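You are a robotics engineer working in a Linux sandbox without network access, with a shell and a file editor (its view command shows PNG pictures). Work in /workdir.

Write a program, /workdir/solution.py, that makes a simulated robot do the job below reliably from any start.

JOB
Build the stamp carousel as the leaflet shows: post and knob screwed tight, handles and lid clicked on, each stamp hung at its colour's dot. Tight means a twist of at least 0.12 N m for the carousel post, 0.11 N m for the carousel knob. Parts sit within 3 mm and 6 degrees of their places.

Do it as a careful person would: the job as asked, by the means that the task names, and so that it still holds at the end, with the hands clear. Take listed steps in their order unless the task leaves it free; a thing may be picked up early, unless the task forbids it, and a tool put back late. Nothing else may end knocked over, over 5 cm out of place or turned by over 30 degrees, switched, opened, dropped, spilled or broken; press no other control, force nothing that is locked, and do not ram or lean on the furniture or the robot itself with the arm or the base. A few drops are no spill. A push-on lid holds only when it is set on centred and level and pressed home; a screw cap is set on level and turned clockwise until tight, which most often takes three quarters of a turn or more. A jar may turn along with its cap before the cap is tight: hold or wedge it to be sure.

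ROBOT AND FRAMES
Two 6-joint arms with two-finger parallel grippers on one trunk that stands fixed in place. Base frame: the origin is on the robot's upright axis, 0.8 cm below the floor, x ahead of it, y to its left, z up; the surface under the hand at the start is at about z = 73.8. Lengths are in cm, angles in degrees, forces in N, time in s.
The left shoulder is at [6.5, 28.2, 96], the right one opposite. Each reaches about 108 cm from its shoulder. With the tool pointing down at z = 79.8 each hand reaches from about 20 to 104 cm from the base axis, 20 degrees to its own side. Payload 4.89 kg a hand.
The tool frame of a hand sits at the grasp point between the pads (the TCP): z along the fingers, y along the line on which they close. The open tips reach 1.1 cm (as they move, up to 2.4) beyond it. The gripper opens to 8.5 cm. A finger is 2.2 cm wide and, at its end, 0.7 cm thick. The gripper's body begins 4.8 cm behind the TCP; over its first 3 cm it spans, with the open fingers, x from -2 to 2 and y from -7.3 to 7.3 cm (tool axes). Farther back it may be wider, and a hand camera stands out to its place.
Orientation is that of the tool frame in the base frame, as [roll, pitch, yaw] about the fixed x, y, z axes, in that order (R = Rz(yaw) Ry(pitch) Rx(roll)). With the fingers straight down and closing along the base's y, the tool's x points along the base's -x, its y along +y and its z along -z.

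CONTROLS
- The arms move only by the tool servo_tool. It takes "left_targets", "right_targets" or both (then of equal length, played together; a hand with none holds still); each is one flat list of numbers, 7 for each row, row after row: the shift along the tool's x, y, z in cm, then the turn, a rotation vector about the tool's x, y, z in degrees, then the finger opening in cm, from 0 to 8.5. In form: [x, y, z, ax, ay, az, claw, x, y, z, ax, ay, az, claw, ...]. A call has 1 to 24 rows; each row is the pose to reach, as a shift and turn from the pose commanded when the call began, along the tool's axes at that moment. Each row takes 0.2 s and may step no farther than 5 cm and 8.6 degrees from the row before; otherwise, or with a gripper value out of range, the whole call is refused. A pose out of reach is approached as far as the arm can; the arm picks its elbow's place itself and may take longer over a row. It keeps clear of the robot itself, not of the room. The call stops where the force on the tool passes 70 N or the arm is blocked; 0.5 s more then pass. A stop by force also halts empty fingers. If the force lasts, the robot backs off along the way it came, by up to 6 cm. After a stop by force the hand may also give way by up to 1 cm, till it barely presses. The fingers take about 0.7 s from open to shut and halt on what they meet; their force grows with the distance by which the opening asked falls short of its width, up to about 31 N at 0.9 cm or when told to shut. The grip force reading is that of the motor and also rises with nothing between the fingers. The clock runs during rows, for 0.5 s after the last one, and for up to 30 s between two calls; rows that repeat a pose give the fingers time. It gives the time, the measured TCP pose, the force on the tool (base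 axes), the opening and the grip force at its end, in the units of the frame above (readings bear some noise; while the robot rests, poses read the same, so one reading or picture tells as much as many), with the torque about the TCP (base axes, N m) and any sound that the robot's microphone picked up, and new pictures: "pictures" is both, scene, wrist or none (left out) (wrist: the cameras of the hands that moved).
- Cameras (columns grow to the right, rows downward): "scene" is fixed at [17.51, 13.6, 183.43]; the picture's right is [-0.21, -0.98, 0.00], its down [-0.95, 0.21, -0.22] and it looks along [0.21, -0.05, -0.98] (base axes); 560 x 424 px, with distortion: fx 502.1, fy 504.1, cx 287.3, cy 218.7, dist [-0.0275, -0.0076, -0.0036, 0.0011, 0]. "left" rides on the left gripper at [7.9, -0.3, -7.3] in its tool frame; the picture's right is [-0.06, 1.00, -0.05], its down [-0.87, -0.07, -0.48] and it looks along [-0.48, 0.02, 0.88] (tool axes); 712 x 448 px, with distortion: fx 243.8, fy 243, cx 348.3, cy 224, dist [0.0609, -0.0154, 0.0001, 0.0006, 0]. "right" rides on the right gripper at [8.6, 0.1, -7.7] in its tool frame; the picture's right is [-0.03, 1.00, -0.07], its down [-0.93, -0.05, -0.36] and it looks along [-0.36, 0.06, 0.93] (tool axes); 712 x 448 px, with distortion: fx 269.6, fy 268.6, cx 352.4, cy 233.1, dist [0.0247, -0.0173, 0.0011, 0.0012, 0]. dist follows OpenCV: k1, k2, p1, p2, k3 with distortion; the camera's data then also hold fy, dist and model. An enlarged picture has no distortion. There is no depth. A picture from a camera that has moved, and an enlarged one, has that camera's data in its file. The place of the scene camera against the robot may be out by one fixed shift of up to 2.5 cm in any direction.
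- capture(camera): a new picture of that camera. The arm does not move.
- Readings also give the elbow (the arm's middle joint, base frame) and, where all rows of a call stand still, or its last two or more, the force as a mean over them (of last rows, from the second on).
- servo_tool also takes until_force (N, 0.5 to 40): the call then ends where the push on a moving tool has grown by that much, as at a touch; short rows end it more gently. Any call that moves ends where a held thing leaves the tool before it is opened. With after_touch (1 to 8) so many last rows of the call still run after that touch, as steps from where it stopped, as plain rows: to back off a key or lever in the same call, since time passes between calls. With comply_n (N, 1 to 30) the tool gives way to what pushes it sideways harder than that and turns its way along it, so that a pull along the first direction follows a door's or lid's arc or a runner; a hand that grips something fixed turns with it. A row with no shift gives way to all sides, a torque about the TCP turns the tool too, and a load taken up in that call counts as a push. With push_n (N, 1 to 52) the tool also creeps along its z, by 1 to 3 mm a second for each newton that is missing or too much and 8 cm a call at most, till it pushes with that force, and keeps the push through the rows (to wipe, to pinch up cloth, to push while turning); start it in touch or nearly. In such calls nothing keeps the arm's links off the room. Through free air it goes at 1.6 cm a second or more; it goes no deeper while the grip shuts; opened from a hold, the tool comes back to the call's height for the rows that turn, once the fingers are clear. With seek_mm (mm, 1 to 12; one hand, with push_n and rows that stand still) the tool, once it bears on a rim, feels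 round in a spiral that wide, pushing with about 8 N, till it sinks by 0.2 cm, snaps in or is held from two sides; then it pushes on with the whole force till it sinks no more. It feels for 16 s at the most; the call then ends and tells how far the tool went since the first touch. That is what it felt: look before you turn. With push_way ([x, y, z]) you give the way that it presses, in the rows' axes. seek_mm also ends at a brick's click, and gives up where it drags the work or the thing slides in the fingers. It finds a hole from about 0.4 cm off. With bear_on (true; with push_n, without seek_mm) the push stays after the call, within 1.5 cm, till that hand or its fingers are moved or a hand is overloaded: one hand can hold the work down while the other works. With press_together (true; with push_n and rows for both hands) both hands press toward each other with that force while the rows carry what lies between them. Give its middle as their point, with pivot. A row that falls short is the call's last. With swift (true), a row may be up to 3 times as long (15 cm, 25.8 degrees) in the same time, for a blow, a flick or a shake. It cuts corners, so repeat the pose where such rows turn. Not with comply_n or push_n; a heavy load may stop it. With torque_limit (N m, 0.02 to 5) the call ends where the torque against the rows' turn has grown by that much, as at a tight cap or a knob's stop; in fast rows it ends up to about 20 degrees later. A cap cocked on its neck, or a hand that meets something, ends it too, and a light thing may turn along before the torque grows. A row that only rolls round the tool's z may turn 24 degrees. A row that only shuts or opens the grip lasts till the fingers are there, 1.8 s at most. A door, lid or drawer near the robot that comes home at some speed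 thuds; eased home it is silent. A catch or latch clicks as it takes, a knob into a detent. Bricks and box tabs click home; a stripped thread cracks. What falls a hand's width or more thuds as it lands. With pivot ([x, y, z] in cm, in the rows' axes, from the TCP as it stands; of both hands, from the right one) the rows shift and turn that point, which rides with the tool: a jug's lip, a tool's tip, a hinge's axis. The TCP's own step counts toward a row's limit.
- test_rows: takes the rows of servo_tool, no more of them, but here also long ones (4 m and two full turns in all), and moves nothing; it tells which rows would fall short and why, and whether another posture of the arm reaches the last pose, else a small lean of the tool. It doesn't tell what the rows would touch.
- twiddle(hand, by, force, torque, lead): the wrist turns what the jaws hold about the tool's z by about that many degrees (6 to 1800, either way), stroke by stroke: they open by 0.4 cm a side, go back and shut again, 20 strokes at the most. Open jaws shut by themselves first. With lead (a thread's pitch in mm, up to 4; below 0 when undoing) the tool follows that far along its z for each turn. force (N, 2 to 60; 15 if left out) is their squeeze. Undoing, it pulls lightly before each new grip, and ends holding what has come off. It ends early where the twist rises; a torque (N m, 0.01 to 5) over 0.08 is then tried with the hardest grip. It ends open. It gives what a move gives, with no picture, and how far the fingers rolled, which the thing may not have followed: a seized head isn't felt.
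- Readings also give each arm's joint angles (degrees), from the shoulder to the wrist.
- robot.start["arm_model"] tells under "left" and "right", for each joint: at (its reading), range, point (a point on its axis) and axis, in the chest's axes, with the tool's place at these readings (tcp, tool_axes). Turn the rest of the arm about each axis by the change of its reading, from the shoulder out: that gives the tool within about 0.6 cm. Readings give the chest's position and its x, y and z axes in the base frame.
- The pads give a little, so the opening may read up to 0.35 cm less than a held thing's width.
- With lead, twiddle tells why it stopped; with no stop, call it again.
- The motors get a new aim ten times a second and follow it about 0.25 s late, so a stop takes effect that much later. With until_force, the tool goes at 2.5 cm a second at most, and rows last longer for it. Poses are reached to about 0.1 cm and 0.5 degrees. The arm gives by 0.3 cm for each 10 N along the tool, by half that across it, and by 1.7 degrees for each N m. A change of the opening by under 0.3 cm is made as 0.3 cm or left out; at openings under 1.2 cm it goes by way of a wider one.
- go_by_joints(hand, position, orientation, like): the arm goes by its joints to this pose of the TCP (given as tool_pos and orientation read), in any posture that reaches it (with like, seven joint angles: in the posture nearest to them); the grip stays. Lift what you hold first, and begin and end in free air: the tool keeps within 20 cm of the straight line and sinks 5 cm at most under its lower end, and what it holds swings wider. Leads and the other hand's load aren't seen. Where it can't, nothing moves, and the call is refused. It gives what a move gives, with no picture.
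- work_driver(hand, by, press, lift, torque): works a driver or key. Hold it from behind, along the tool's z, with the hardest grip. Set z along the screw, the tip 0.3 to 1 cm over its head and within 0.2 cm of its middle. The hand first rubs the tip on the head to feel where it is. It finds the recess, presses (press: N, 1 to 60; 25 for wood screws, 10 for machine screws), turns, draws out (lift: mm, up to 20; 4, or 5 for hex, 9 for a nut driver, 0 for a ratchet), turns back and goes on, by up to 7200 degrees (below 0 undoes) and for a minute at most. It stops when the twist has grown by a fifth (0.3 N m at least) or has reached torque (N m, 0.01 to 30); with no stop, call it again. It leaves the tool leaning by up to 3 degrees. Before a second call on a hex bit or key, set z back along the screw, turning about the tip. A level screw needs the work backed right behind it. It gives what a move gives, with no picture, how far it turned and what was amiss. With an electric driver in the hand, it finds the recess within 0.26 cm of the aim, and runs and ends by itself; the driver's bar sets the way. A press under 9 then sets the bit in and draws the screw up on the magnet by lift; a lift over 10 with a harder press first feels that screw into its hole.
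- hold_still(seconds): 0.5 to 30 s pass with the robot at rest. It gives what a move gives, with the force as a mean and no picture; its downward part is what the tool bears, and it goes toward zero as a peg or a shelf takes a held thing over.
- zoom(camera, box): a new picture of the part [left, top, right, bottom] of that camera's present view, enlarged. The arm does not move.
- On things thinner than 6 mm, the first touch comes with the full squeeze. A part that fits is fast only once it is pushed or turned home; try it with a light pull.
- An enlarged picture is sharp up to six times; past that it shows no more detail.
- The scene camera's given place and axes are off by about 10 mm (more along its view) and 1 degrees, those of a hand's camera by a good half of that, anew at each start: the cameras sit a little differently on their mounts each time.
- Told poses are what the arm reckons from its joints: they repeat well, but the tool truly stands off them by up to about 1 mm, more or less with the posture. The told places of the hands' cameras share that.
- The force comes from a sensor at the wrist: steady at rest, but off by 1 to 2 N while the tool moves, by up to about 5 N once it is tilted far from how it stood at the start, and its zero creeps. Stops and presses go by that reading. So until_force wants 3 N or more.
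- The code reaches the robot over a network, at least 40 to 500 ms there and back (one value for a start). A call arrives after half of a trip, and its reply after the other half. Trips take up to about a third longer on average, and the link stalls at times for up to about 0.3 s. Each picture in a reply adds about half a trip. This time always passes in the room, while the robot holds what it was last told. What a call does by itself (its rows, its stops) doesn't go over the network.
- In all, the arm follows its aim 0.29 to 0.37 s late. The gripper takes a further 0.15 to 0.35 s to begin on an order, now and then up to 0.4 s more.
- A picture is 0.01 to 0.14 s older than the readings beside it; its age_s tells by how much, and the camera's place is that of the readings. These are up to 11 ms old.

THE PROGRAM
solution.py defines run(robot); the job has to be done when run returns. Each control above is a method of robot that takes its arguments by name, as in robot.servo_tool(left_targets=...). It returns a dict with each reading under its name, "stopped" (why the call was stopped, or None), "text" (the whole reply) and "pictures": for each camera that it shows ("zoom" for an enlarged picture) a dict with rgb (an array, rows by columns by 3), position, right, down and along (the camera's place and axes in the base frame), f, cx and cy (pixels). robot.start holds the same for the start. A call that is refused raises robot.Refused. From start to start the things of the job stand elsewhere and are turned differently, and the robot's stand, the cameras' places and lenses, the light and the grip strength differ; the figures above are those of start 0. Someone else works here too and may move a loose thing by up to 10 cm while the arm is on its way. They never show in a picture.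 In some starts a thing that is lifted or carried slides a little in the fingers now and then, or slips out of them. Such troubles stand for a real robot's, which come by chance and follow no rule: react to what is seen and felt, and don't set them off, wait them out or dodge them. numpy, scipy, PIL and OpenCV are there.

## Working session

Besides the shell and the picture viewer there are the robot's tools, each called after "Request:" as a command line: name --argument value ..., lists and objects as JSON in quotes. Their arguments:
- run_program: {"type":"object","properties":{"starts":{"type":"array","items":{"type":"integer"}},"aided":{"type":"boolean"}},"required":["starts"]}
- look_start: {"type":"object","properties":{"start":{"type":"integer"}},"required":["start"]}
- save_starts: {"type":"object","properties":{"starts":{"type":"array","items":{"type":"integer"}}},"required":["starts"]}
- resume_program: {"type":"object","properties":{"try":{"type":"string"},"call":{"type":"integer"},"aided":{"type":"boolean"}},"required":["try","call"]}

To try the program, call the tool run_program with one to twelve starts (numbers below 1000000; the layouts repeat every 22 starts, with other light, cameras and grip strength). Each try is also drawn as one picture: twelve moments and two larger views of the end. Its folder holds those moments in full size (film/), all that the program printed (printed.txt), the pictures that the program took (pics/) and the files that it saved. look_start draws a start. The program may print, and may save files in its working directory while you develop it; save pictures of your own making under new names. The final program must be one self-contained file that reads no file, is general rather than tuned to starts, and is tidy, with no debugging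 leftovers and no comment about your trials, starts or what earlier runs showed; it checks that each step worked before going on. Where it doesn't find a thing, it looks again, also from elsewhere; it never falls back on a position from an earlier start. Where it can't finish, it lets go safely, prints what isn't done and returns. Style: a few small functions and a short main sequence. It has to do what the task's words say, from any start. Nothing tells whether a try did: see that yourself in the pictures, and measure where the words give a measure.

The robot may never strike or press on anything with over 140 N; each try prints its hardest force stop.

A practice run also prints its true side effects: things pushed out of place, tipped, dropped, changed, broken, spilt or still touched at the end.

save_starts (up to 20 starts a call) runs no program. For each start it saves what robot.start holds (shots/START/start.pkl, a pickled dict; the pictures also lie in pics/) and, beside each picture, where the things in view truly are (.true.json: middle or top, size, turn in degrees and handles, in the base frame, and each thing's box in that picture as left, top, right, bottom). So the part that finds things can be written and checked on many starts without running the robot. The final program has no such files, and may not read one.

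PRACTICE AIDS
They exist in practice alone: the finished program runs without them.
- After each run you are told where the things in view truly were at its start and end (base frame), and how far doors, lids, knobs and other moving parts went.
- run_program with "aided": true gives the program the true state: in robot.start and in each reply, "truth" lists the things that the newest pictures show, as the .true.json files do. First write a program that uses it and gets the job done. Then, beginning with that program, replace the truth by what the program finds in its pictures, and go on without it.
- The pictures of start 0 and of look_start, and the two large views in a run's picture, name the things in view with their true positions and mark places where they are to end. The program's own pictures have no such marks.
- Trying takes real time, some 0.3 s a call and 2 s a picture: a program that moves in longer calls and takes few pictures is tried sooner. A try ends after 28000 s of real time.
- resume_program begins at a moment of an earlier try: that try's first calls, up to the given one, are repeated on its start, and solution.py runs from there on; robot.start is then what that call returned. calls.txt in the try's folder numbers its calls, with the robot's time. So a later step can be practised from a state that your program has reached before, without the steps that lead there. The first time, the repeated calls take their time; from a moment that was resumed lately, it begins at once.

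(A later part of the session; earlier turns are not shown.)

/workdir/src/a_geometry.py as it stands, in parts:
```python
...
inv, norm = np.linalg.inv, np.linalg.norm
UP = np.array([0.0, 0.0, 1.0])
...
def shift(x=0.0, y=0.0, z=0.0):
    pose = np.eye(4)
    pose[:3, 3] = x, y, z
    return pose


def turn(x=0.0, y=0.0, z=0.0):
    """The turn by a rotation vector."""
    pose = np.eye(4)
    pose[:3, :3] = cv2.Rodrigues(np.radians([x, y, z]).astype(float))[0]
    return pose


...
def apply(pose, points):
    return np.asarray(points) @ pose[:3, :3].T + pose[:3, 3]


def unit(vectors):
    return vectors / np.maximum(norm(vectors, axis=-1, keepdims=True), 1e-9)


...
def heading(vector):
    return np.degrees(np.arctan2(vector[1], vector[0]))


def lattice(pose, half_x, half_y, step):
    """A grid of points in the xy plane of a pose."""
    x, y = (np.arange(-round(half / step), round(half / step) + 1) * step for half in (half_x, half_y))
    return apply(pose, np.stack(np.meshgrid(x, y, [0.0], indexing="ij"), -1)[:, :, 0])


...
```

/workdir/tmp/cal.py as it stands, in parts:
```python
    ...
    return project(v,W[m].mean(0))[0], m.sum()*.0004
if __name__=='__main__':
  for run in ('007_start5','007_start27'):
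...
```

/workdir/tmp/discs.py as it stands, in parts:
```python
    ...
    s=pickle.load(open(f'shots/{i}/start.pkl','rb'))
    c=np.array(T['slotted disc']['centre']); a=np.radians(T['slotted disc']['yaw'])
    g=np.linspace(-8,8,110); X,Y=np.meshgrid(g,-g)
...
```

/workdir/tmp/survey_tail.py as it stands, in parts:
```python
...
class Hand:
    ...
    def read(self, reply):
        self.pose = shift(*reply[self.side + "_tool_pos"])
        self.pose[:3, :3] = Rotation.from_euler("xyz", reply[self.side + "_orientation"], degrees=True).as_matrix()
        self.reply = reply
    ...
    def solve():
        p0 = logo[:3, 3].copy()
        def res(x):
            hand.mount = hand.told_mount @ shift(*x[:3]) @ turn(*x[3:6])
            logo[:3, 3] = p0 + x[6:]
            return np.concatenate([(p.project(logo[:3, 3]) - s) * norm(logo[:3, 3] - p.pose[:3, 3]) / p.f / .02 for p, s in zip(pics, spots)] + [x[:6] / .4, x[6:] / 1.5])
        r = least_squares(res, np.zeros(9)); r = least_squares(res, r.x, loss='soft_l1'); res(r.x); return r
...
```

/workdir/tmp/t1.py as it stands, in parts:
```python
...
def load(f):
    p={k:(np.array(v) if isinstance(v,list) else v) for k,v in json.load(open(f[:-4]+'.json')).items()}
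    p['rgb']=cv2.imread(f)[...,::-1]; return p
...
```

View /workdir/tmp/a.png

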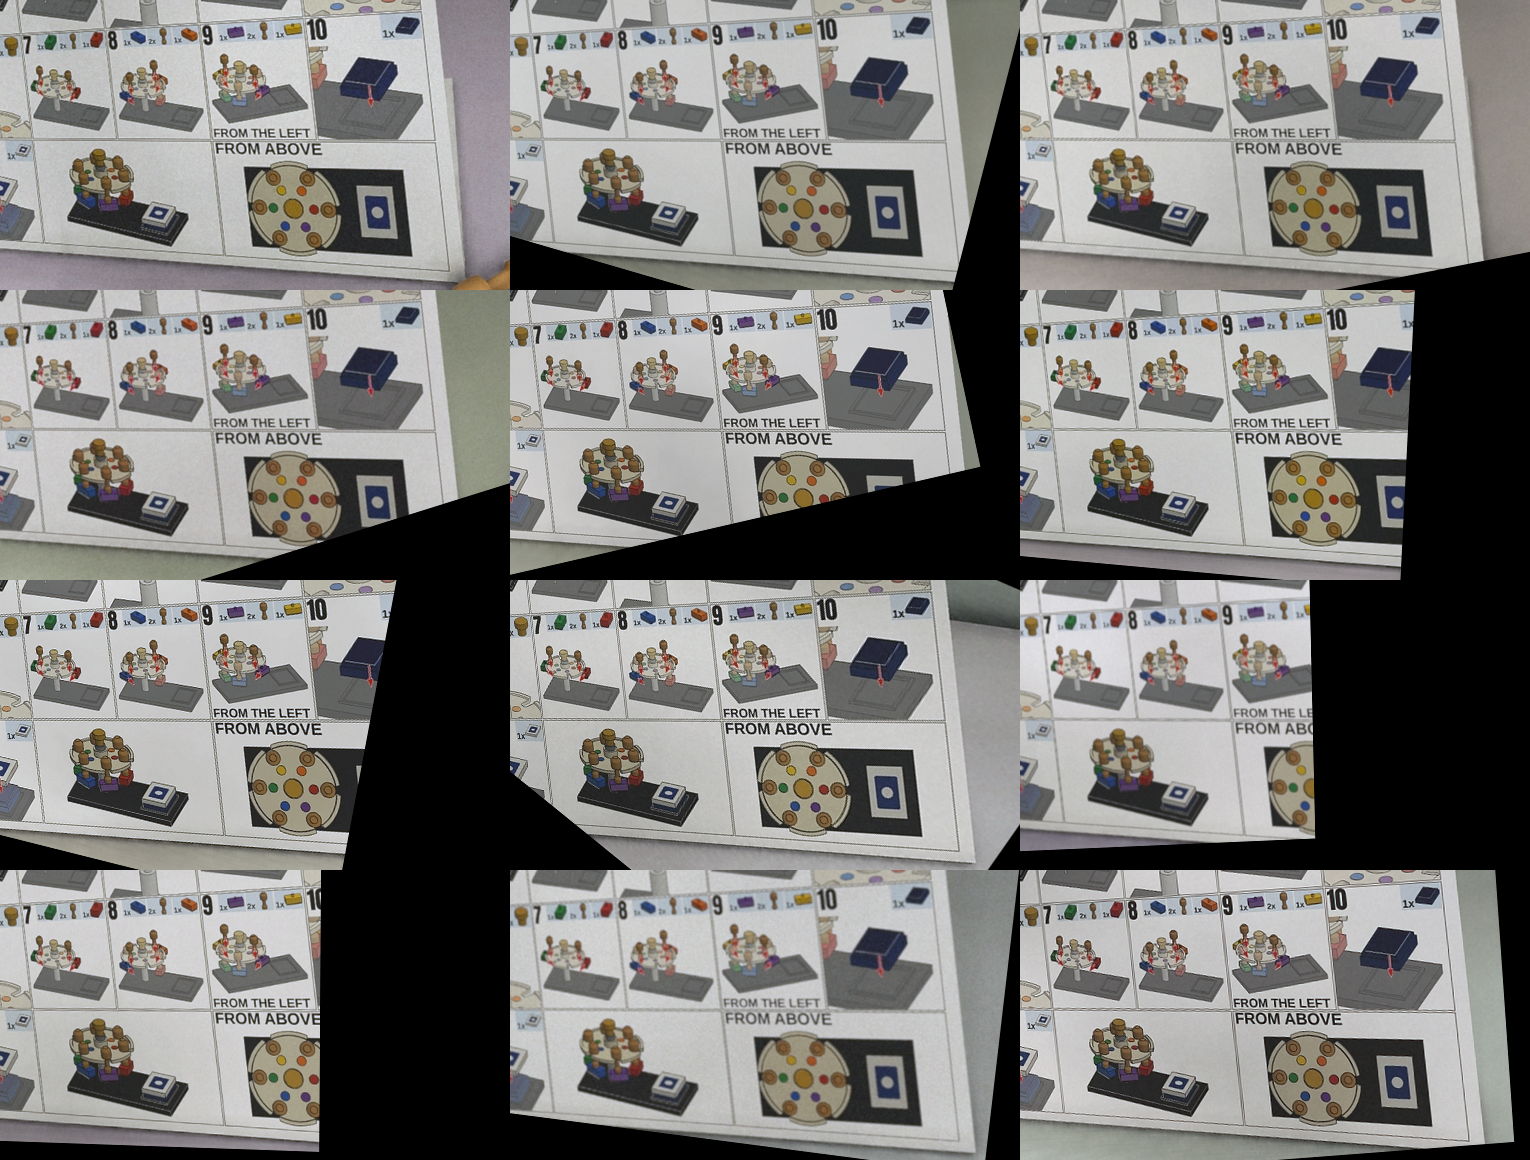

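```bash
cd /workdir && cat > src/b_shapes.py <<'E'


# ---------------------------------------------------------------- shapes

class Round:
    """A turned body about an upright axis: (radius, height) pairs from the bottom up."""

    def __init__(self, *profile, at=np.eye(4)):
        self.radii, self.heights = np.array(profile, float).T
        self.at = at

    def holds(self, points):
        x, y, z = np.moveaxis(apply(inv(self.at), points), -1, 0)
        return np.hypot(x, y) < np.interp(z, self.heights, self.radii, 0, 0) - 0.01

    def edges(self, eye):
        """Points on the rims and on the flanks as seen from the eye, and the edges' directions."""
        eye = apply(inv(self.at), eye)
        lines = []
        for radius, height in zip(self.radii, self.heights):
            angle = np.linspace(0, 2 * np.pi, int(14.5 + 11 * radius), endpoint=False)
            cos, sin = np.cos(angle), np.sin(angle)
            lines.append(np.column_stack([radius * cos, radius * sin, 0 * cos + height, -sin, cos, 0 * cos]))
        for (r0, z0), (r1, z1) in itertools.pairwise(zip(self.radii, self.heights)):
            cos = (r0 + (r1 - r0) * (eye[2] - z0) / max(z1 - z0, 1e-6)) / max(norm(eye[:2]), 1e-6)
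            if abs(cos) < 1:
                for angle in np.arctan2(eye[1], eye[0]) + np.arccos(cos) * np.array([-1, 1]):
                    way = np.array([np.cos(angle), np.sin(angle), 0])
                    lines.append(segment(r0 * way + z0 * UP, r1 * way + z1 * UP))
        return placed(self.at, lines)

    def skin(self):
        """Points on the surface."""
        rings = [ring for pair in itertools.pairwise(zip(self.radii, self.heights))
                 for ring in np.linspace(*pair, int(norm(np.subtract(*pair)) / 0.6) + 2)]
        return apply(self.at, np.reshape([(r * np.cos(a), r * np.sin(a), z) for r, z in rings
                                          for a in np.linspace(0, 2 * np.pi, 4 * int(2 + 3 * r), False)], (-1, 3)))


class Box:
    """A box of a given length and width between two heights."""

    def __init__(self, length, width, bottom, top, at=np.eye(4)):
        self.half = np.array([length, width, top - bottom]) / 2
        self.at = at @ shift(z=(bottom + top) / 2)
        corners = np.unique(np.array(list(itertools.product((-1, 1), repeat=3))) * self.half + 0.0, axis=0)
        self.lines = [segment(a, b) for a, b in itertools.combinations(corners, 2) if np.sum(a != b) == 1]

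    def distance(self, points):
        """How far outside the points are; negative inside."""
        beyond = np.abs(apply(inv(self.at), points)) - self.half
        return norm(np.maximum(beyond, 0), axis=-1) + np.minimum(beyond.max(-1), 0)

    def holds(self, points):
        return np.all(np.abs(apply(inv(self.at), points)) < self.half - 0.01, -1)

    def edges(self, eye):
        return placed(self.at, self.lines)

    def skin(self):
        steps = [np.linspace(-half, half, int(half / 0.35) + 2) for half in self.half]
        return apply(self.at, np.stack(np.meshgrid(*steps), -1).reshape(-1, 3))


def segment(start, end):
    count = int(1 + 4.1 * norm(end - start) ** 0.8)
    points = start + np.outer((np.arange(count) + 0.5) / count, end - start)
    return np.hstack([points, np.tile(unit(end - start), (count, 1))])


def placed(pose, lines):
    lines = np.vstack(lines)
    return np.hstack([apply(pose, lines[:, :3]), lines[:, 3:] @ pose[:3, :3].T])
E
cat > tmp/dims.py <<'E'
import pickle,sys
exec(open('src/a_geometry.py').read()+open('src/b_shapes.py').read())
class Pic:
    def __init__(s,d):
        s.__dict__.update(d); s.log=cv2.GaussianBlur(np.log(s.rgb.astype(np.float32)+25),(0,0),1.0)
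    def project(s,P):
        l=apply(inv(s.pose),P); return s.centre+s.f*l[...,:2]/l[...,2:]
def visible(sol,E,eye):
    ray=E[:,None,:3]+unit(eye-E[:,:3])[:,None]*np.geomspace(.06,12,30)[:,None]
    return ~np.any([b.holds(ray).any(1) for b in sol],0)
def offsets(pic,uv,n,rng):
    t=np.arange(-int(rng)-2,int(rng)+3); tang=n[:,::-1]*[1,-1]
    prof=sum(cv2.remap(pic.log,(uv[:,None]+k*tang[:,None]+t[:,None]*n[:,None]).astype(np.float32),None,cv2.INTER_LINEAR,borderMode=cv2.BORDER_REPLICATE) for k in (-2,0,2))/3
    g=norm(prof[:,2:]-prof[:,:-2],axis=-1); t=t[2:-2]
    a,b,c=g[:,:-2],g[:,1:-1],g[:,2:]
    k=np.argmax(((b>=a)&(b>=c))*b/(b+.15)*np.exp(-(t/rng)**2),1); i=np.arange(len(k)); a,b,c=a[i,k],b[i,k],c[i,k]
    return t[k]+np.clip((a-c)/(2*(a-2*b+c)-1e-9),-.5,.5), b*b/(b*b+.06**2)
def fit(build,d0,pose,pics,s,free=True,sched=(.3,.3,.2,.2,.12,.12,.08,.08,.05,.05,.05),tilt=.01,fs=False):
    d=np.array(d0,float); nd=len(d)
    for it,reach in enumerate(sched):
        A=[];B=[];W=[]
        for pic in pics:
            M=lambda x:pose@shift(*x[:3])@turn(*x[3:6])@np.diag([s+x[6]]*3+[1])
            eye=apply(inv(M(np.zeros(7))),pic.pose[:3,3]); sol=build(*d); E=np.vstack([b.edges(eye) for b in sol]); v=visible(sol,E,eye)
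            pr=lambda x,E:pic.project(apply(M(x),E[v,:3])); z=np.zeros(7)
            uv=pr(z,E); n=unit(pr(z,E[:,:3]+.01*E[:,3:])-uv)[:,::-1]*[1,-1]
            px=pic.f/norm(eye)/s
            o,w=offsets(pic,uv,n,max(2,reach*px)); w=w*np.all((uv>3)&(uv<[708,444]),1)
            J=[((pr(1e-3*e,E)-uv)*n).sum(1)*1e3 for e in np.eye(7)]
            for e in np.eye(nd):
                E2=np.vstack([b.edges(eye) for b in build(*(d+1e-5*e))]) if free and it>3 else E
                J.append(((pr(z,E2 if len(E2)==len(E) else E)-uv)*n).sum(1)*1e5)
            A.append(np.array(J).T/px);B.append(o/px);W.append(w); pic.draw=(uv,uv+o[:,None]*n,w)
        A,B,W=np.vstack(A),np.concatenate(B),np.concatenate(W); x=np.zeros(7+nd)
        pri=np.r_[1,1,1,tilt,tilt,20,.03 if fs and it>2 else 1e-6,[.05]*nd]
        for _ in range(5):
            w=W/(1+((B-A@x)/(reach/4))**2); x=np.linalg.solve(A.T@(A*w[:,None])+np.diag(.03/pri)**2,A.T@(w*B))
        pose=pose@shift(*x[:3])@turn(*x[3:6]); s+=x[6]; d=d+x[7:]
    return pose,s,d,np.mean(W*(abs(B)<.03))
def draw(pic):
    im=np.ascontiguousarray(np.clip(pic.rgb[...,::-1]*1.5,0,255).astype(np.uint8))
    for a,b,w in zip(*pic.draw): cv2.circle(im,tuple(np.int32(a*16)),20,(0,255,0) if w>.4 else (0,0,255),-1,cv2.LINE_AA,4)
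    return im[:448,106:606]
SH={
'slotted disc':(lambda t,rt,ri,hr,hh,b,dr,dp,sw,s0:[Round((7,0),(7,rt)),Round((ri,rt)),Round((hr,t),(hr,hh)),Round((b,hh))][1:]+[Round((7,0),(7,t-.02)),Round((7,rt))]+[Round((dr,t),at=turn(z=a)@shift(dp)) for a in range(0,360,60)]+[Box(6.5-s0,sw,t,t,at=turn(z=a)@shift(3.25+s0/2)) for a in range(0,360,60)],[.5,.7,6.45,1.4,1.9,.47,.65,3.1,1.15,4.7]),
'brass bearing':(lambda r,h,b:[Round((r,0),(r,h)),Round((b,h))],[1.4,.9,.5]),
'grey collar':(lambda r,h,b:[Round((r,0),(r,h)),Round((b,h))],[1.05,.9,.5]),
'carousel post':(lambda r,h,r2,h2,r3,h3:[Round((r,0),(r,h),(r2,h),(r2,h2),(r3,h2),(r3,h3))],[.8,6.2,.4,10,.25,11.2]),
'carousel knob':(lambda r,h,r2,h2,h3:[Round((r,0),(r,h),(r2,h2),(r2,h3))],[.9,1.2,1.38,1.45,2.45]),
'small ink pad':(lambda a,b,h,a2,b2,h2,a3,b3:[Box(a,b,0,h),Box(a2,b2,h,h2),Box(a3,b3,h2,h2)],[4.8,7.2,1.1,4.45,6.85,1.8,3.85,6.2]),
'block':(lambda a,b,h0,h,r,h2,r3,h3:[Box(a,b,h0,h),Round((r,h),(r,h2),(r3,h3))],[3.85,2,.28,1.72,.3,2.25,.22,2.35]),
}
if __name__=='__main__':
  R={};ims={}
  for i in (5,2,9,4,7,10):
    D=pickle.load(open(f'runs/009_start{i}/survey.pkl','rb')); s=[t for t in D['truth'] if t['name']=='slotted disc'][0]['size'][1]/14
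    for t,ps in sorted(D['close'],key=lambda c:c[0]['name']!='slotted disc'):
        nm='block' if 'block' in t['name'] else t['name']
        if nm not in SH or t['tilt']: continue
        pics=[Pic(p) for p in ps]; p0=shift(*t['centre'][:2],t['foot_top_z'][0])@turn(z=t['yaw'])
        pose,s,d,q=fit(*SH[nm],p0,pics,s,fs=nm=='slotted disc')
        R.setdefault(nm,[]).append(np.r_[d,s,pose[:3,3]-p0[:3,3],pose[2,3]-D['logo'][0][2,3],q]); ims.setdefault(nm,draw(pics[0]))
  np.set_printoptions(suppress=True,linewidth=200,precision=3)
  for k,v in R.items(): print(k,np.median(v,0),'\n   sd',np.std(v,0))
  print([v[-6].round(4) for v in R['slotted disc']])
  I=list(ims.values()); I+=[0*I[0]]
  cv2.imwrite('tmp/a.png',np.vstack([np.hstack(I[:4]),np.hstack(I[4:8])]))
E
time python3 tmp/dims.py
```

```text
slotted disc [ 0.422  0.578  6.427  1.492  1.788  0.487  0.682  3.073  1.158  4.816  1.006  0.026 -0.034  0.036 -1.3    0.669] 
   sd [0.032 0.034 0.004 0.001 0.034 0.01  0.008 0.002 0.013 0.014 0.009 0.033 0.029 0.073 0.036 0.019]
brass bearing [ 1.486  0.903  0.496  1.006 -0.006  0.007 -0.007 -1.345  0.833] 
   sd [0.002 0.009 0.012 0.009 0.035 0.034 0.052 0.031 0.067]
grey collar [ 1.118  0.884  0.489  1.006  0.014 -0.005 -0.027 -1.336  0.83 ] 
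   sd [0.002 0.009 0.003 0.009 0.04  0.057 0.045 0.036 0.019]
small ink pad [ 4.724  7.117  1.115  4.425  6.802  1.806  3.715  6.212  1.006  0.051 -0.014 -0.115 -1.437  0.647] 
   sd [0.066 0.043 0.131 0.048 0.104 0.122 0.009 0.122 0.009 0.042 0.083 0.144 0.088 0.05 ]
carousel post [ 0.937  6.314  0.457  9.997  0.253 11.06   1.006  0.017 -0.034 -0.057 -1.369  0.34 ] 
   sd [0.076 0.032 0.036 0.04  0.021 0.061 0.009 0.055 0.028 0.068 0.056 0.09 ]
carousel knob [ 0.896  1.2    1.364  1.429  2.456  1.006  0.027  0.002  0.055 -1.286  0.772] 
   sd [0.004 0.    0.003 0.015 0.012 0.009 0.045 0.035 0.048 0.019 0.059]
block [ 3.861  1.99   0.316  1.694  0.319  2.192  0.23   2.387  1.007 -0.001  0.013 -0.077 -1.431  0.747] 
   sd [0.025 0.041 0.048 0.051 0.008 0.018 0.003 0.017 0.009 0.031 0.048 0.042 0.235 0.026]
[np.float64(1.0095), np.float64(1.0067), np.float64(1.0266), np.float64(1.0046), np.float64(1.0022), np.float64(0.9978)]
real	0m6.662s
user	0m6.668s
sys	0m0.152s
```

View /workdir/tmp/a.png

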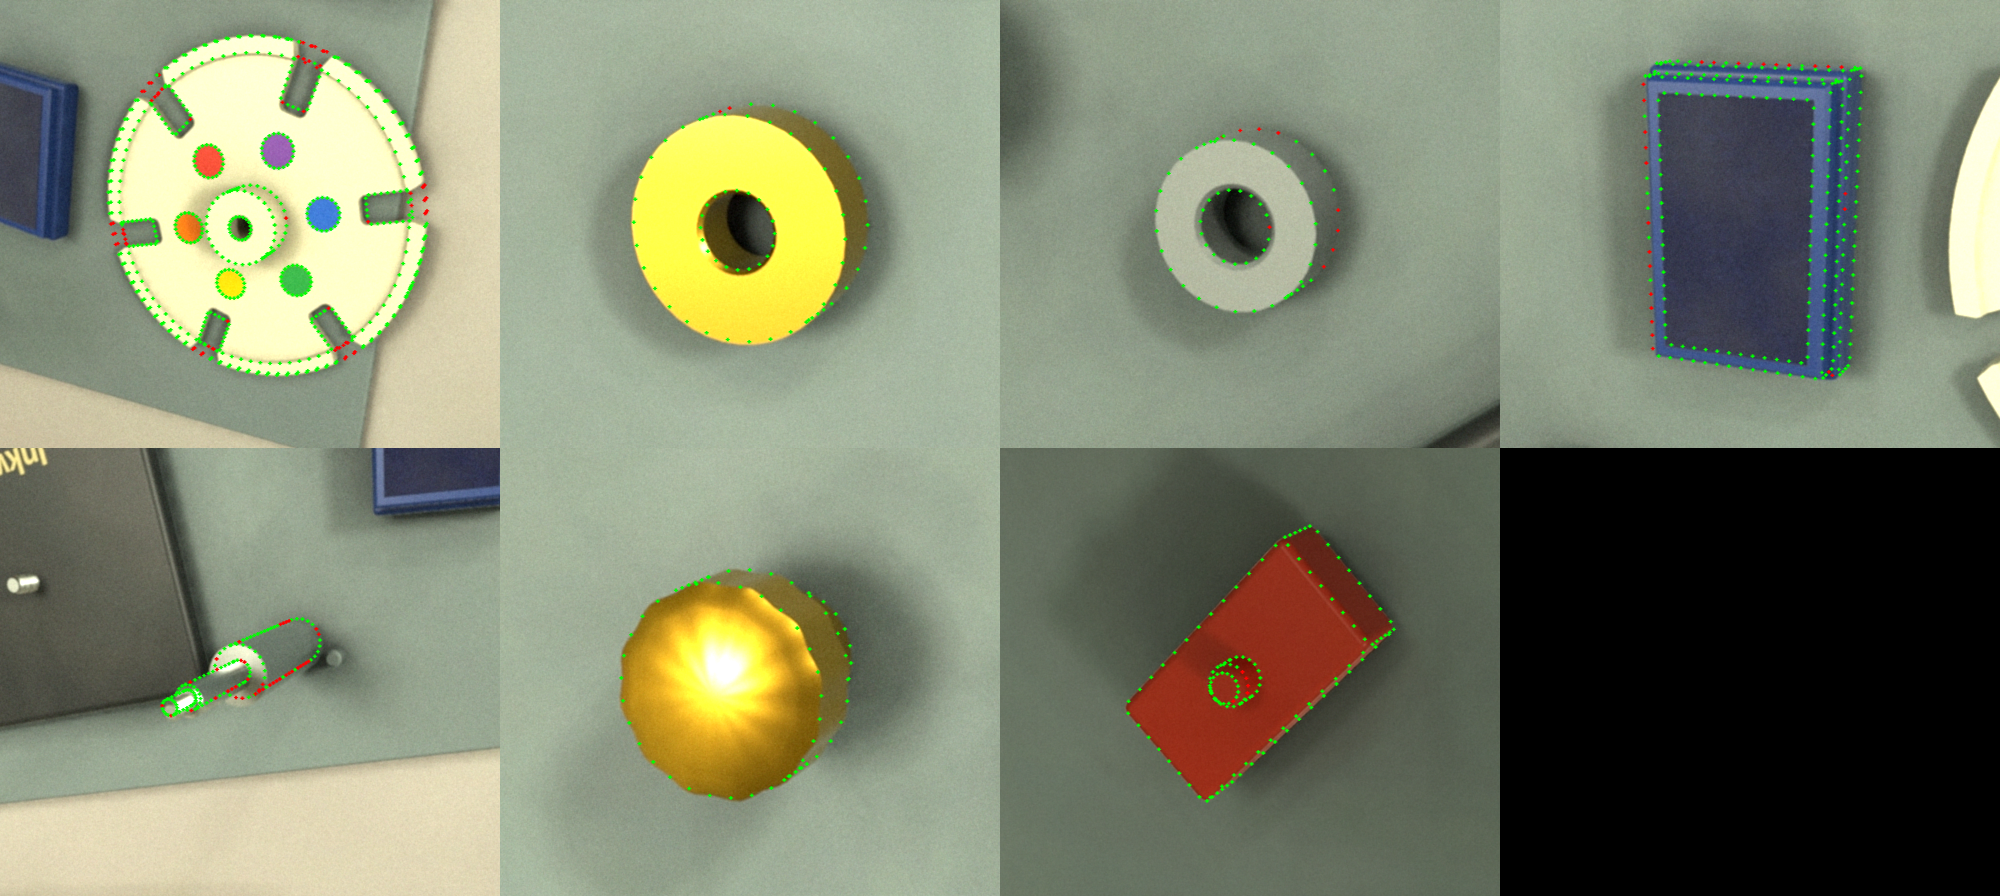

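```bash
cd /workdir && cat > tmp/dims2.py <<'E'
import sys; sys.path.insert(0,'tmp')
from dims import *
SH['carousel post']=(SH['carousel post'][0],[1.04,6.3,.41,10,.25,11.1])
H=(lambda r,h,rn,h2,h3,r3,r4,h4,h5,r6,h6:[Round((r,0),(r,h),(rn,h2),(rn,h3),(r3,h3),(r4,h4),(r4,h5),(r6,h6))],[.82,.9,.48,1.35,3.2,1.03,1.12,3.45,4.8,.5,5.35])
B=(lambda a,b,sy,sh,fy,fa,fb,fw,fh:[Box(a,b,-1.2,-.1),Round((.33,0),(.33,sh-.15),(.27,sh),at=shift(0,sy)),Box(fa,fb,fh,fh,at=shift(0,fy)),Box(fa+2*fw,fb+2*fw,0,fh,at=shift(0,fy))],[12,23,4.8,1.2,-7.3,7.4,5,.3,.35])
LID=(lambda a,b,h,c,d,r:[Box(a,b,0,h),Box(c,d,h,h),Round((r,h))],[4.9,7.3,1.,3,4.6,.8])
R={};ims={}
for i,s in zip((5,2,9,4,7,10),(1.0095,1.0067,1.0266,1.0046,1.0022,.9978)):
    D=pickle.load(open(f'runs/009_start{i}/survey.pkl','rb')); C={t['name']:ps for t,ps in D['close']}
    def rec(nm,r,p0,pics):
        pose,_,d,q=r; R.setdefault(nm,[]).append(np.r_[d,(inv(pose)@p0)[:3,3]/s,pose[2,3]-D['logo'][0][2,3],q]); ims.setdefault(nm,draw(pics[0]))
    for t,ps in D['close']:
        nm=t['name']; pics=[Pic(p) for p in ps]
        if nm=='carousel post':
            p0=shift(*t['centre'][:2],t['foot_top_z'][0]); rec(nm,fit(*SH[nm],p0,pics,s),p0,pics)
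        if nm=='stamp handle' and i in(5,2):
            P=[shift(*t['centre'])@turn(z=a)@turn(y=t['tilt'])@shift(z=-2.67) for a in range(0,360,15)]
            p0=max((fit(*H,p,pics,s,free=False,sched=(.4,.3,.2,.1),tilt=10) for p in P),key=lambda r:r[3])[0]
            rec(nm,fit(*H,p0,pics,s,tilt=10),p0,pics)
    pics=[Pic(p) for p in C['frame']+C['base']+C['stud']]
    p0=max((fit(*B,D['logo'][0]@turn(z=a)@shift(4.6,-4.8),pics[2:4],s,free=False,sched=(1,.7,.5,.3,.2,.1)) for a in (-3,0,3)),key=lambda r:r[3])[0]
    rec('base',fit(*B,p0,pics,s),D['logo'][0],pics); ims.setdefault('b2',draw(pics[2])); ims.setdefault('b3',draw(pics[4]))
    pics=[Pic(D['survey'][k]) for k in (3,0)]
    g=lattice(D['logo'][0]@shift(-12,30,-.3),12,14,.1); im=cv2.remap(pics[0].rgb,pics[0].project(g).astype(np.float32),None,1).astype(float)
    m=im[...,2]>1.6*im[...,0]+5; lab,n=ndimage.label(ndimage.binary_fill_holes(m)); k=1+np.argmax(ndimage.sum(~m*im[...,0]**2,lab,range(1,n+1)))
    P=g[lab==k]; p0=shift(*P.mean(0))@turn(z=heading(np.linalg.svd(P-P.mean(0),full_matrices=False)[2][1]))@shift(z=-1)
    rec('lid',fit(*LID,p0,pics,s),p0,pics)
np.set_printoptions(suppress=True,linewidth=200,precision=3)
for k,v in R.items(): print(k,np.median(v,0),'\n   mad',np.median(abs(v-np.median(v,0)),0))
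I=list(ims.values())
cv2.imwrite('tmp/a.png',np.vstack([np.hstack(I[:3]),np.hstack(I[3:6])]))
E
time python3 tmp/dims2.py
```

```text
carousel post [ 1.018  6.402  0.462 10.042  0.285 11.062 -0.008  0.037  0.075 -1.426  0.504] 
   mad [0.002 0.016 0.001 0.034 0.009 0.035 0.032 0.02  0.01  0.045 0.084]
stamp handle [ 0.789  0.839  0.48   1.311  3.168  1.036  1.106  3.419  4.718  0.555  5.312  0.035  0.007 -0.034 -1.186  0.751] 
   mad [0.001 0.003 0.004 0.004 0.003 0.004 0.008 0.026 0.014 0.003 0.004 0.024 0.002 0.011 0.187 0.02 ]
base [11.853 23.047  4.737  1.35  -7.345  7.349  5.025  0.304  0.358 -4.726  4.775  0.014 -0.047  0.34 ] 
   mad [0.012 0.038 0.013 0.031 0.016 0.014 0.019 0.013 0.029 0.007 0.02  0.033 0.036 0.007]
lid [ 4.978  7.328  0.853  3.091  4.574  0.814  0.007 -0.011 -0.057 -1.243  0.751] 
   mad [0.025 0.024 0.015 0.023 0.023 0.006 0.01  0.008 0.056 0.056 0.012]
real	0m11.155s
user	0m11.200s
sys	0m0.152s
```

View /workdir/tmp/a.png

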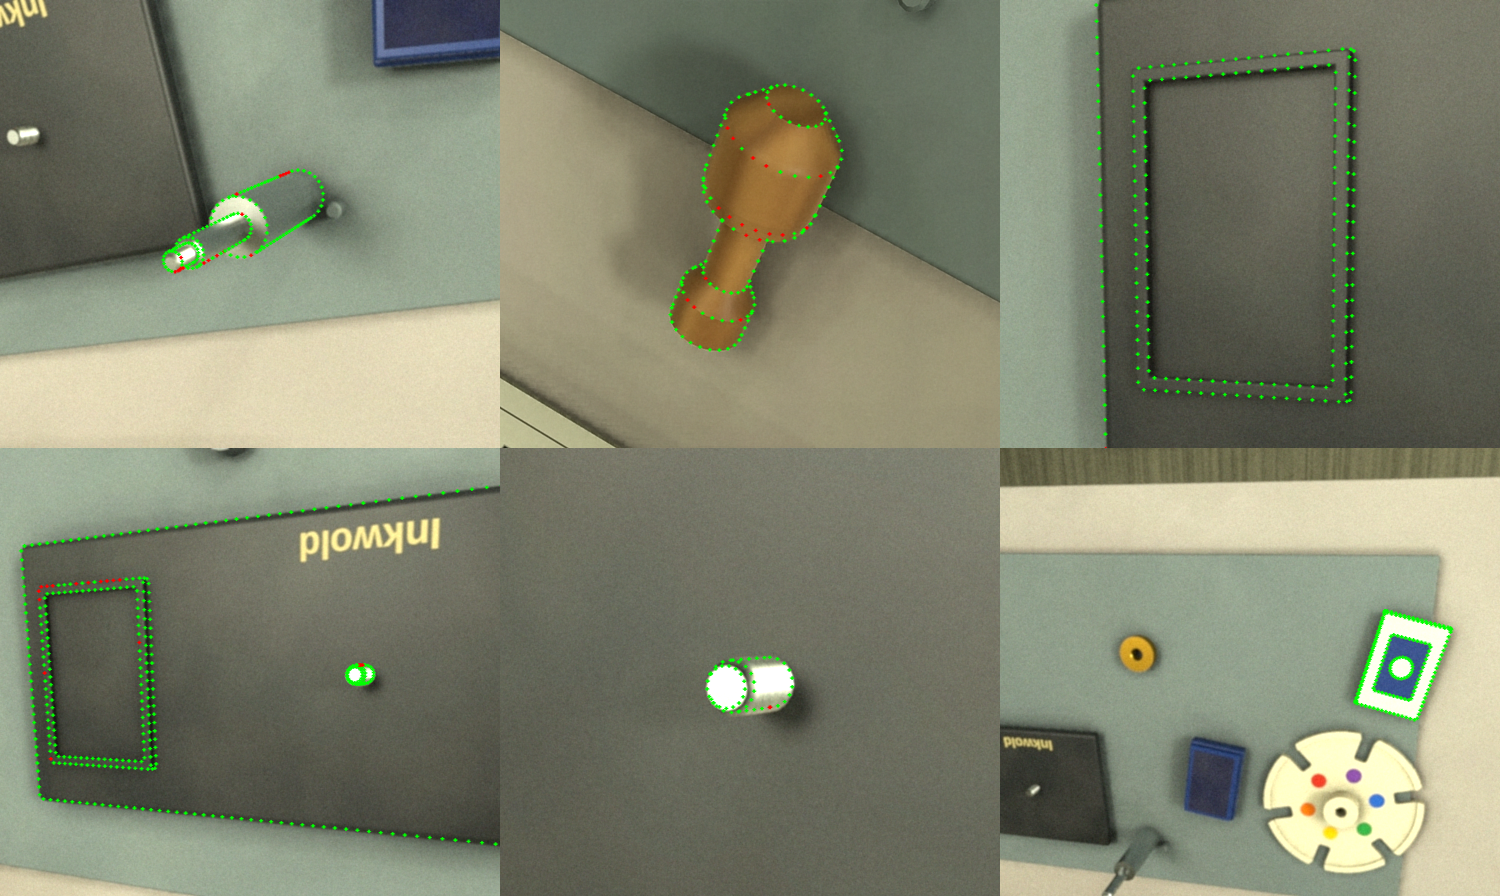

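```bash
cd /workdir
cat > tmp/col.py <<'E'
import sys; sys.path.insert(0,'tmp')
from dims import *
np.set_printoptions(suppress=True,linewidth=200,precision=2)
def col(pics,P):
    o=[]
    for p in pics:
        uv=p.project(P)
        if np.all((uv>2)&(uv<[709,445])): o.append(np.median(cv2.remap(p.rgb,uv.reshape(1,-1,2).astype(np.float32),None,1)[0],0))
    return np.log(np.array(o)+6.) if o else None
R={};O=[]
for i in range(12):
    D=pickle.load(open(f'runs/009_start{i}/survey.pkl','rb')); L=D['logo'][0]; b=L@shift(4.73,-4.77,-1.35)
    for k in (0,1):
        pics=[Pic(p) for p in D['survey'][4*k:4*k+4]]; sg=1-2*k
        mat=col(pics,lattice(b@shift(-10,20*sg),3,8,.5)); base=col(pics,lattice(b@shift(0,7*sg,1.35),3,3,.5))
        lf=D['leaf'][k]['rgb'][120:330,250:460].reshape(-1,3); paper=np.log(np.median(lf[lf.sum(1)>np.percentile(lf.sum(1),65)],0)+6.)
        refs=dict(none=np.zeros(3)+np.log(100),mat=np.median(mat,0),base=np.median(base,0),paper=paper)
        items=[('mat',mat)]
        for t in D['truth']:
            n=t['name']; r={'bearing':1,'collar':.8,'block':.6,'pad':1,'knob':.9,'handle':.2,'disc':4.3,'post':.7}[n.split()[-1]]
            z=t['centre'][2]+{'bearing':.45,'collar':.45,'block':.5,'pad':.9,'knob':1.2,'handle':0,'disc':-.4,'post':-2}[n.split()[-1]]
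            items.append((n,col(pics,np.array([[t['centre'][0]+r*np.cos(a),t['centre'][1]+r*np.sin(a),z] for a in range(12)]))))
        for n,c in items:
            if c is not None:
                for rn,rv in refs.items(): R.setdefault(n,{}).setdefault(rn,[]).extend((c-rv)@np.array([[1,-1,0],[0,-1,1],[0,1,0]]).T)
    if i in (0,3,7,8,9,10):
        g=lattice(b,36,60,.2); st=[]
        for p in D['survey']:
            p=Pic(p); uv=p.project(g).astype(np.float32); im=cv2.remap(p.rgb.astype(np.float32),uv,None,1,borderValue=(np.nan,)*3); st.append(im)
        O.append(np.nan_to_num(np.nanmean(st,0))[::-1,::-1])
for n,v in R.items(): print(n[:14].ljust(14),'  '.join(f'{rn} {np.mean(a,0)}{np.std(a,0)}' for rn,a in v.items() if rn!='none'),np.std(v['none'],0))
cv2.imwrite('tmp/a.png',np.clip(np.vstack([np.hstack(O[:3]),np.hstack(O[3:])])[...,::-1]*1.3,0,255))
for i,uv in ((0,(330,335)),(4,(200,356)),(5,(200,378)),(0,(90,378))):
    p=pickle.load(open(f'shots/{i}/start.pkl','rb'))['pictures']['scene']; r=p['along']+p['right']*(uv[0]-p['cx'])/p['f']+p['down']*(uv[1]-p['cy'])/p['f']; print(p['position']+r*(79.7-p['position'][2])/r[2])
E
python3 tmp/col.py 2>/dev/null
```

```text
mat            mat [-0. -0.  0.][0.01 0.01 0.06]  base [-0.07  0.    0.73][0.02 0.02 0.11]  paper [-0.09  0.05 -0.42][0.02 0.02 0.1 ] [0.06 0.05 0.14]
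brass bearing  mat [ 0.33 -1.16 -0.18][0.04 0.29 0.26]  base [ 0.27 -1.16  0.53][0.04 0.29 0.25]  paper [ 0.24 -1.11 -0.6 ][0.05 0.28 0.24] [0.09 0.31 0.26]
slotted disc   mat [ 0.11 -0.1   0.43][0.02 0.02 0.09]  base [ 0.04 -0.1   1.15][0.01 0.02 0.12]  paper [ 0.02 -0.05  0.02][0.01 0.01 0.1 ] [0.06 0.05 0.12]
grey collar    mat [0.05 0.01 0.04][0.02 0.01 0.11]  base [-0.02  0.02  0.78][0.01 0.01 0.12]  paper [-0.04  0.06 -0.36][0.01 0.01 0.12] [0.06 0.04 0.17]
green stamp bl mat [-0.64 -0.52  0.02][0.1  0.07 0.07]  base [-0.7  -0.52  0.75][0.1  0.07 0.1 ]  paper [-0.72 -0.47 -0.42][0.1  0.06 0.11] [0.13 0.09 0.14]
small ink pad  mat [ 0.03  0.38 -0.98][0.02 0.03 0.08]  base [-0.04  0.38 -0.24][0.02 0.03 0.11]  paper [-0.06  0.43 -1.38][0.02 0.03 0.09] [0.05 0.05 0.14]
carousel post  mat [ 0.   0.  -0.3][0.02 0.01 0.11]  base [-0.06  0.01  0.44][0.02 0.02 0.1 ]  paper [-0.09  0.05 -0.71][0.02 0.02 0.1 ] [0.05 0.04 0.13]
red stamp bloc mat [ 1.02 -0.1  -0.69][0.12 0.16 0.18]  base [ 0.95 -0.1   0.04][0.13 0.16 0.18]  paper [ 0.93 -0.05 -1.14][0.12 0.16 0.19] [0.11 0.17 0.19]
orange stamp b mat [ 0.66 -0.79 -0.21][0.05 0.22 0.12]  base [ 0.59 -0.79  0.52][0.04 0.22 0.13]  paper [ 0.58 -0.74 -0.64][0.04 0.21 0.12] [0.06 0.22 0.13]
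yellow stamp b mat [ 0.25 -1.21  0.27][0.04 0.31 0.11]  base [ 0.18 -1.21  0.99][0.03 0.31 0.11]  paper [ 0.16 -1.17 -0.17][0.03 0.3  0.11] [0.06 0.32 0.16]
blue stamp blo mat [-0.36  0.53 -0.29][0.09 0.04 0.11]  base [-0.43  0.54  0.43][0.09 0.05 0.11]  paper [-0.45  0.58 -0.73][0.09 0.05 0.12] [0.13 0.07 0.13]
purple stamp b mat [ 0.44  0.62 -0.55][0.05 0.06 0.14]  base [0.37 0.62 0.17][0.05 0.07 0.15]  paper [ 0.35  0.67 -0.98][0.05 0.07 0.15] [0.08 0.09 0.16]
carousel knob  mat [ 0.32 -1.19 -0.15][0.03 0.19 0.17]  base [ 0.26 -1.18  0.57][0.03 0.18 0.16]  paper [ 0.23 -1.14 -0.58][0.03 0.18 0.16] [0.07 0.19 0.17]
stamp handle   mat [ 0.35 -0.44 -0.14][0.03 0.09 0.16]  base [ 0.28 -0.44  0.59][0.03 0.08 0.16]  paper [ 0.27 -0.39 -0.57][0.03 0.08 0.15] [0.07 0.1  0.17]
[14.66  5.43 79.7 ]
[16.13 11.18 79.7 ]
[16.   11.62 79.7 ]
[16.59 53.71 79.7 ]
```

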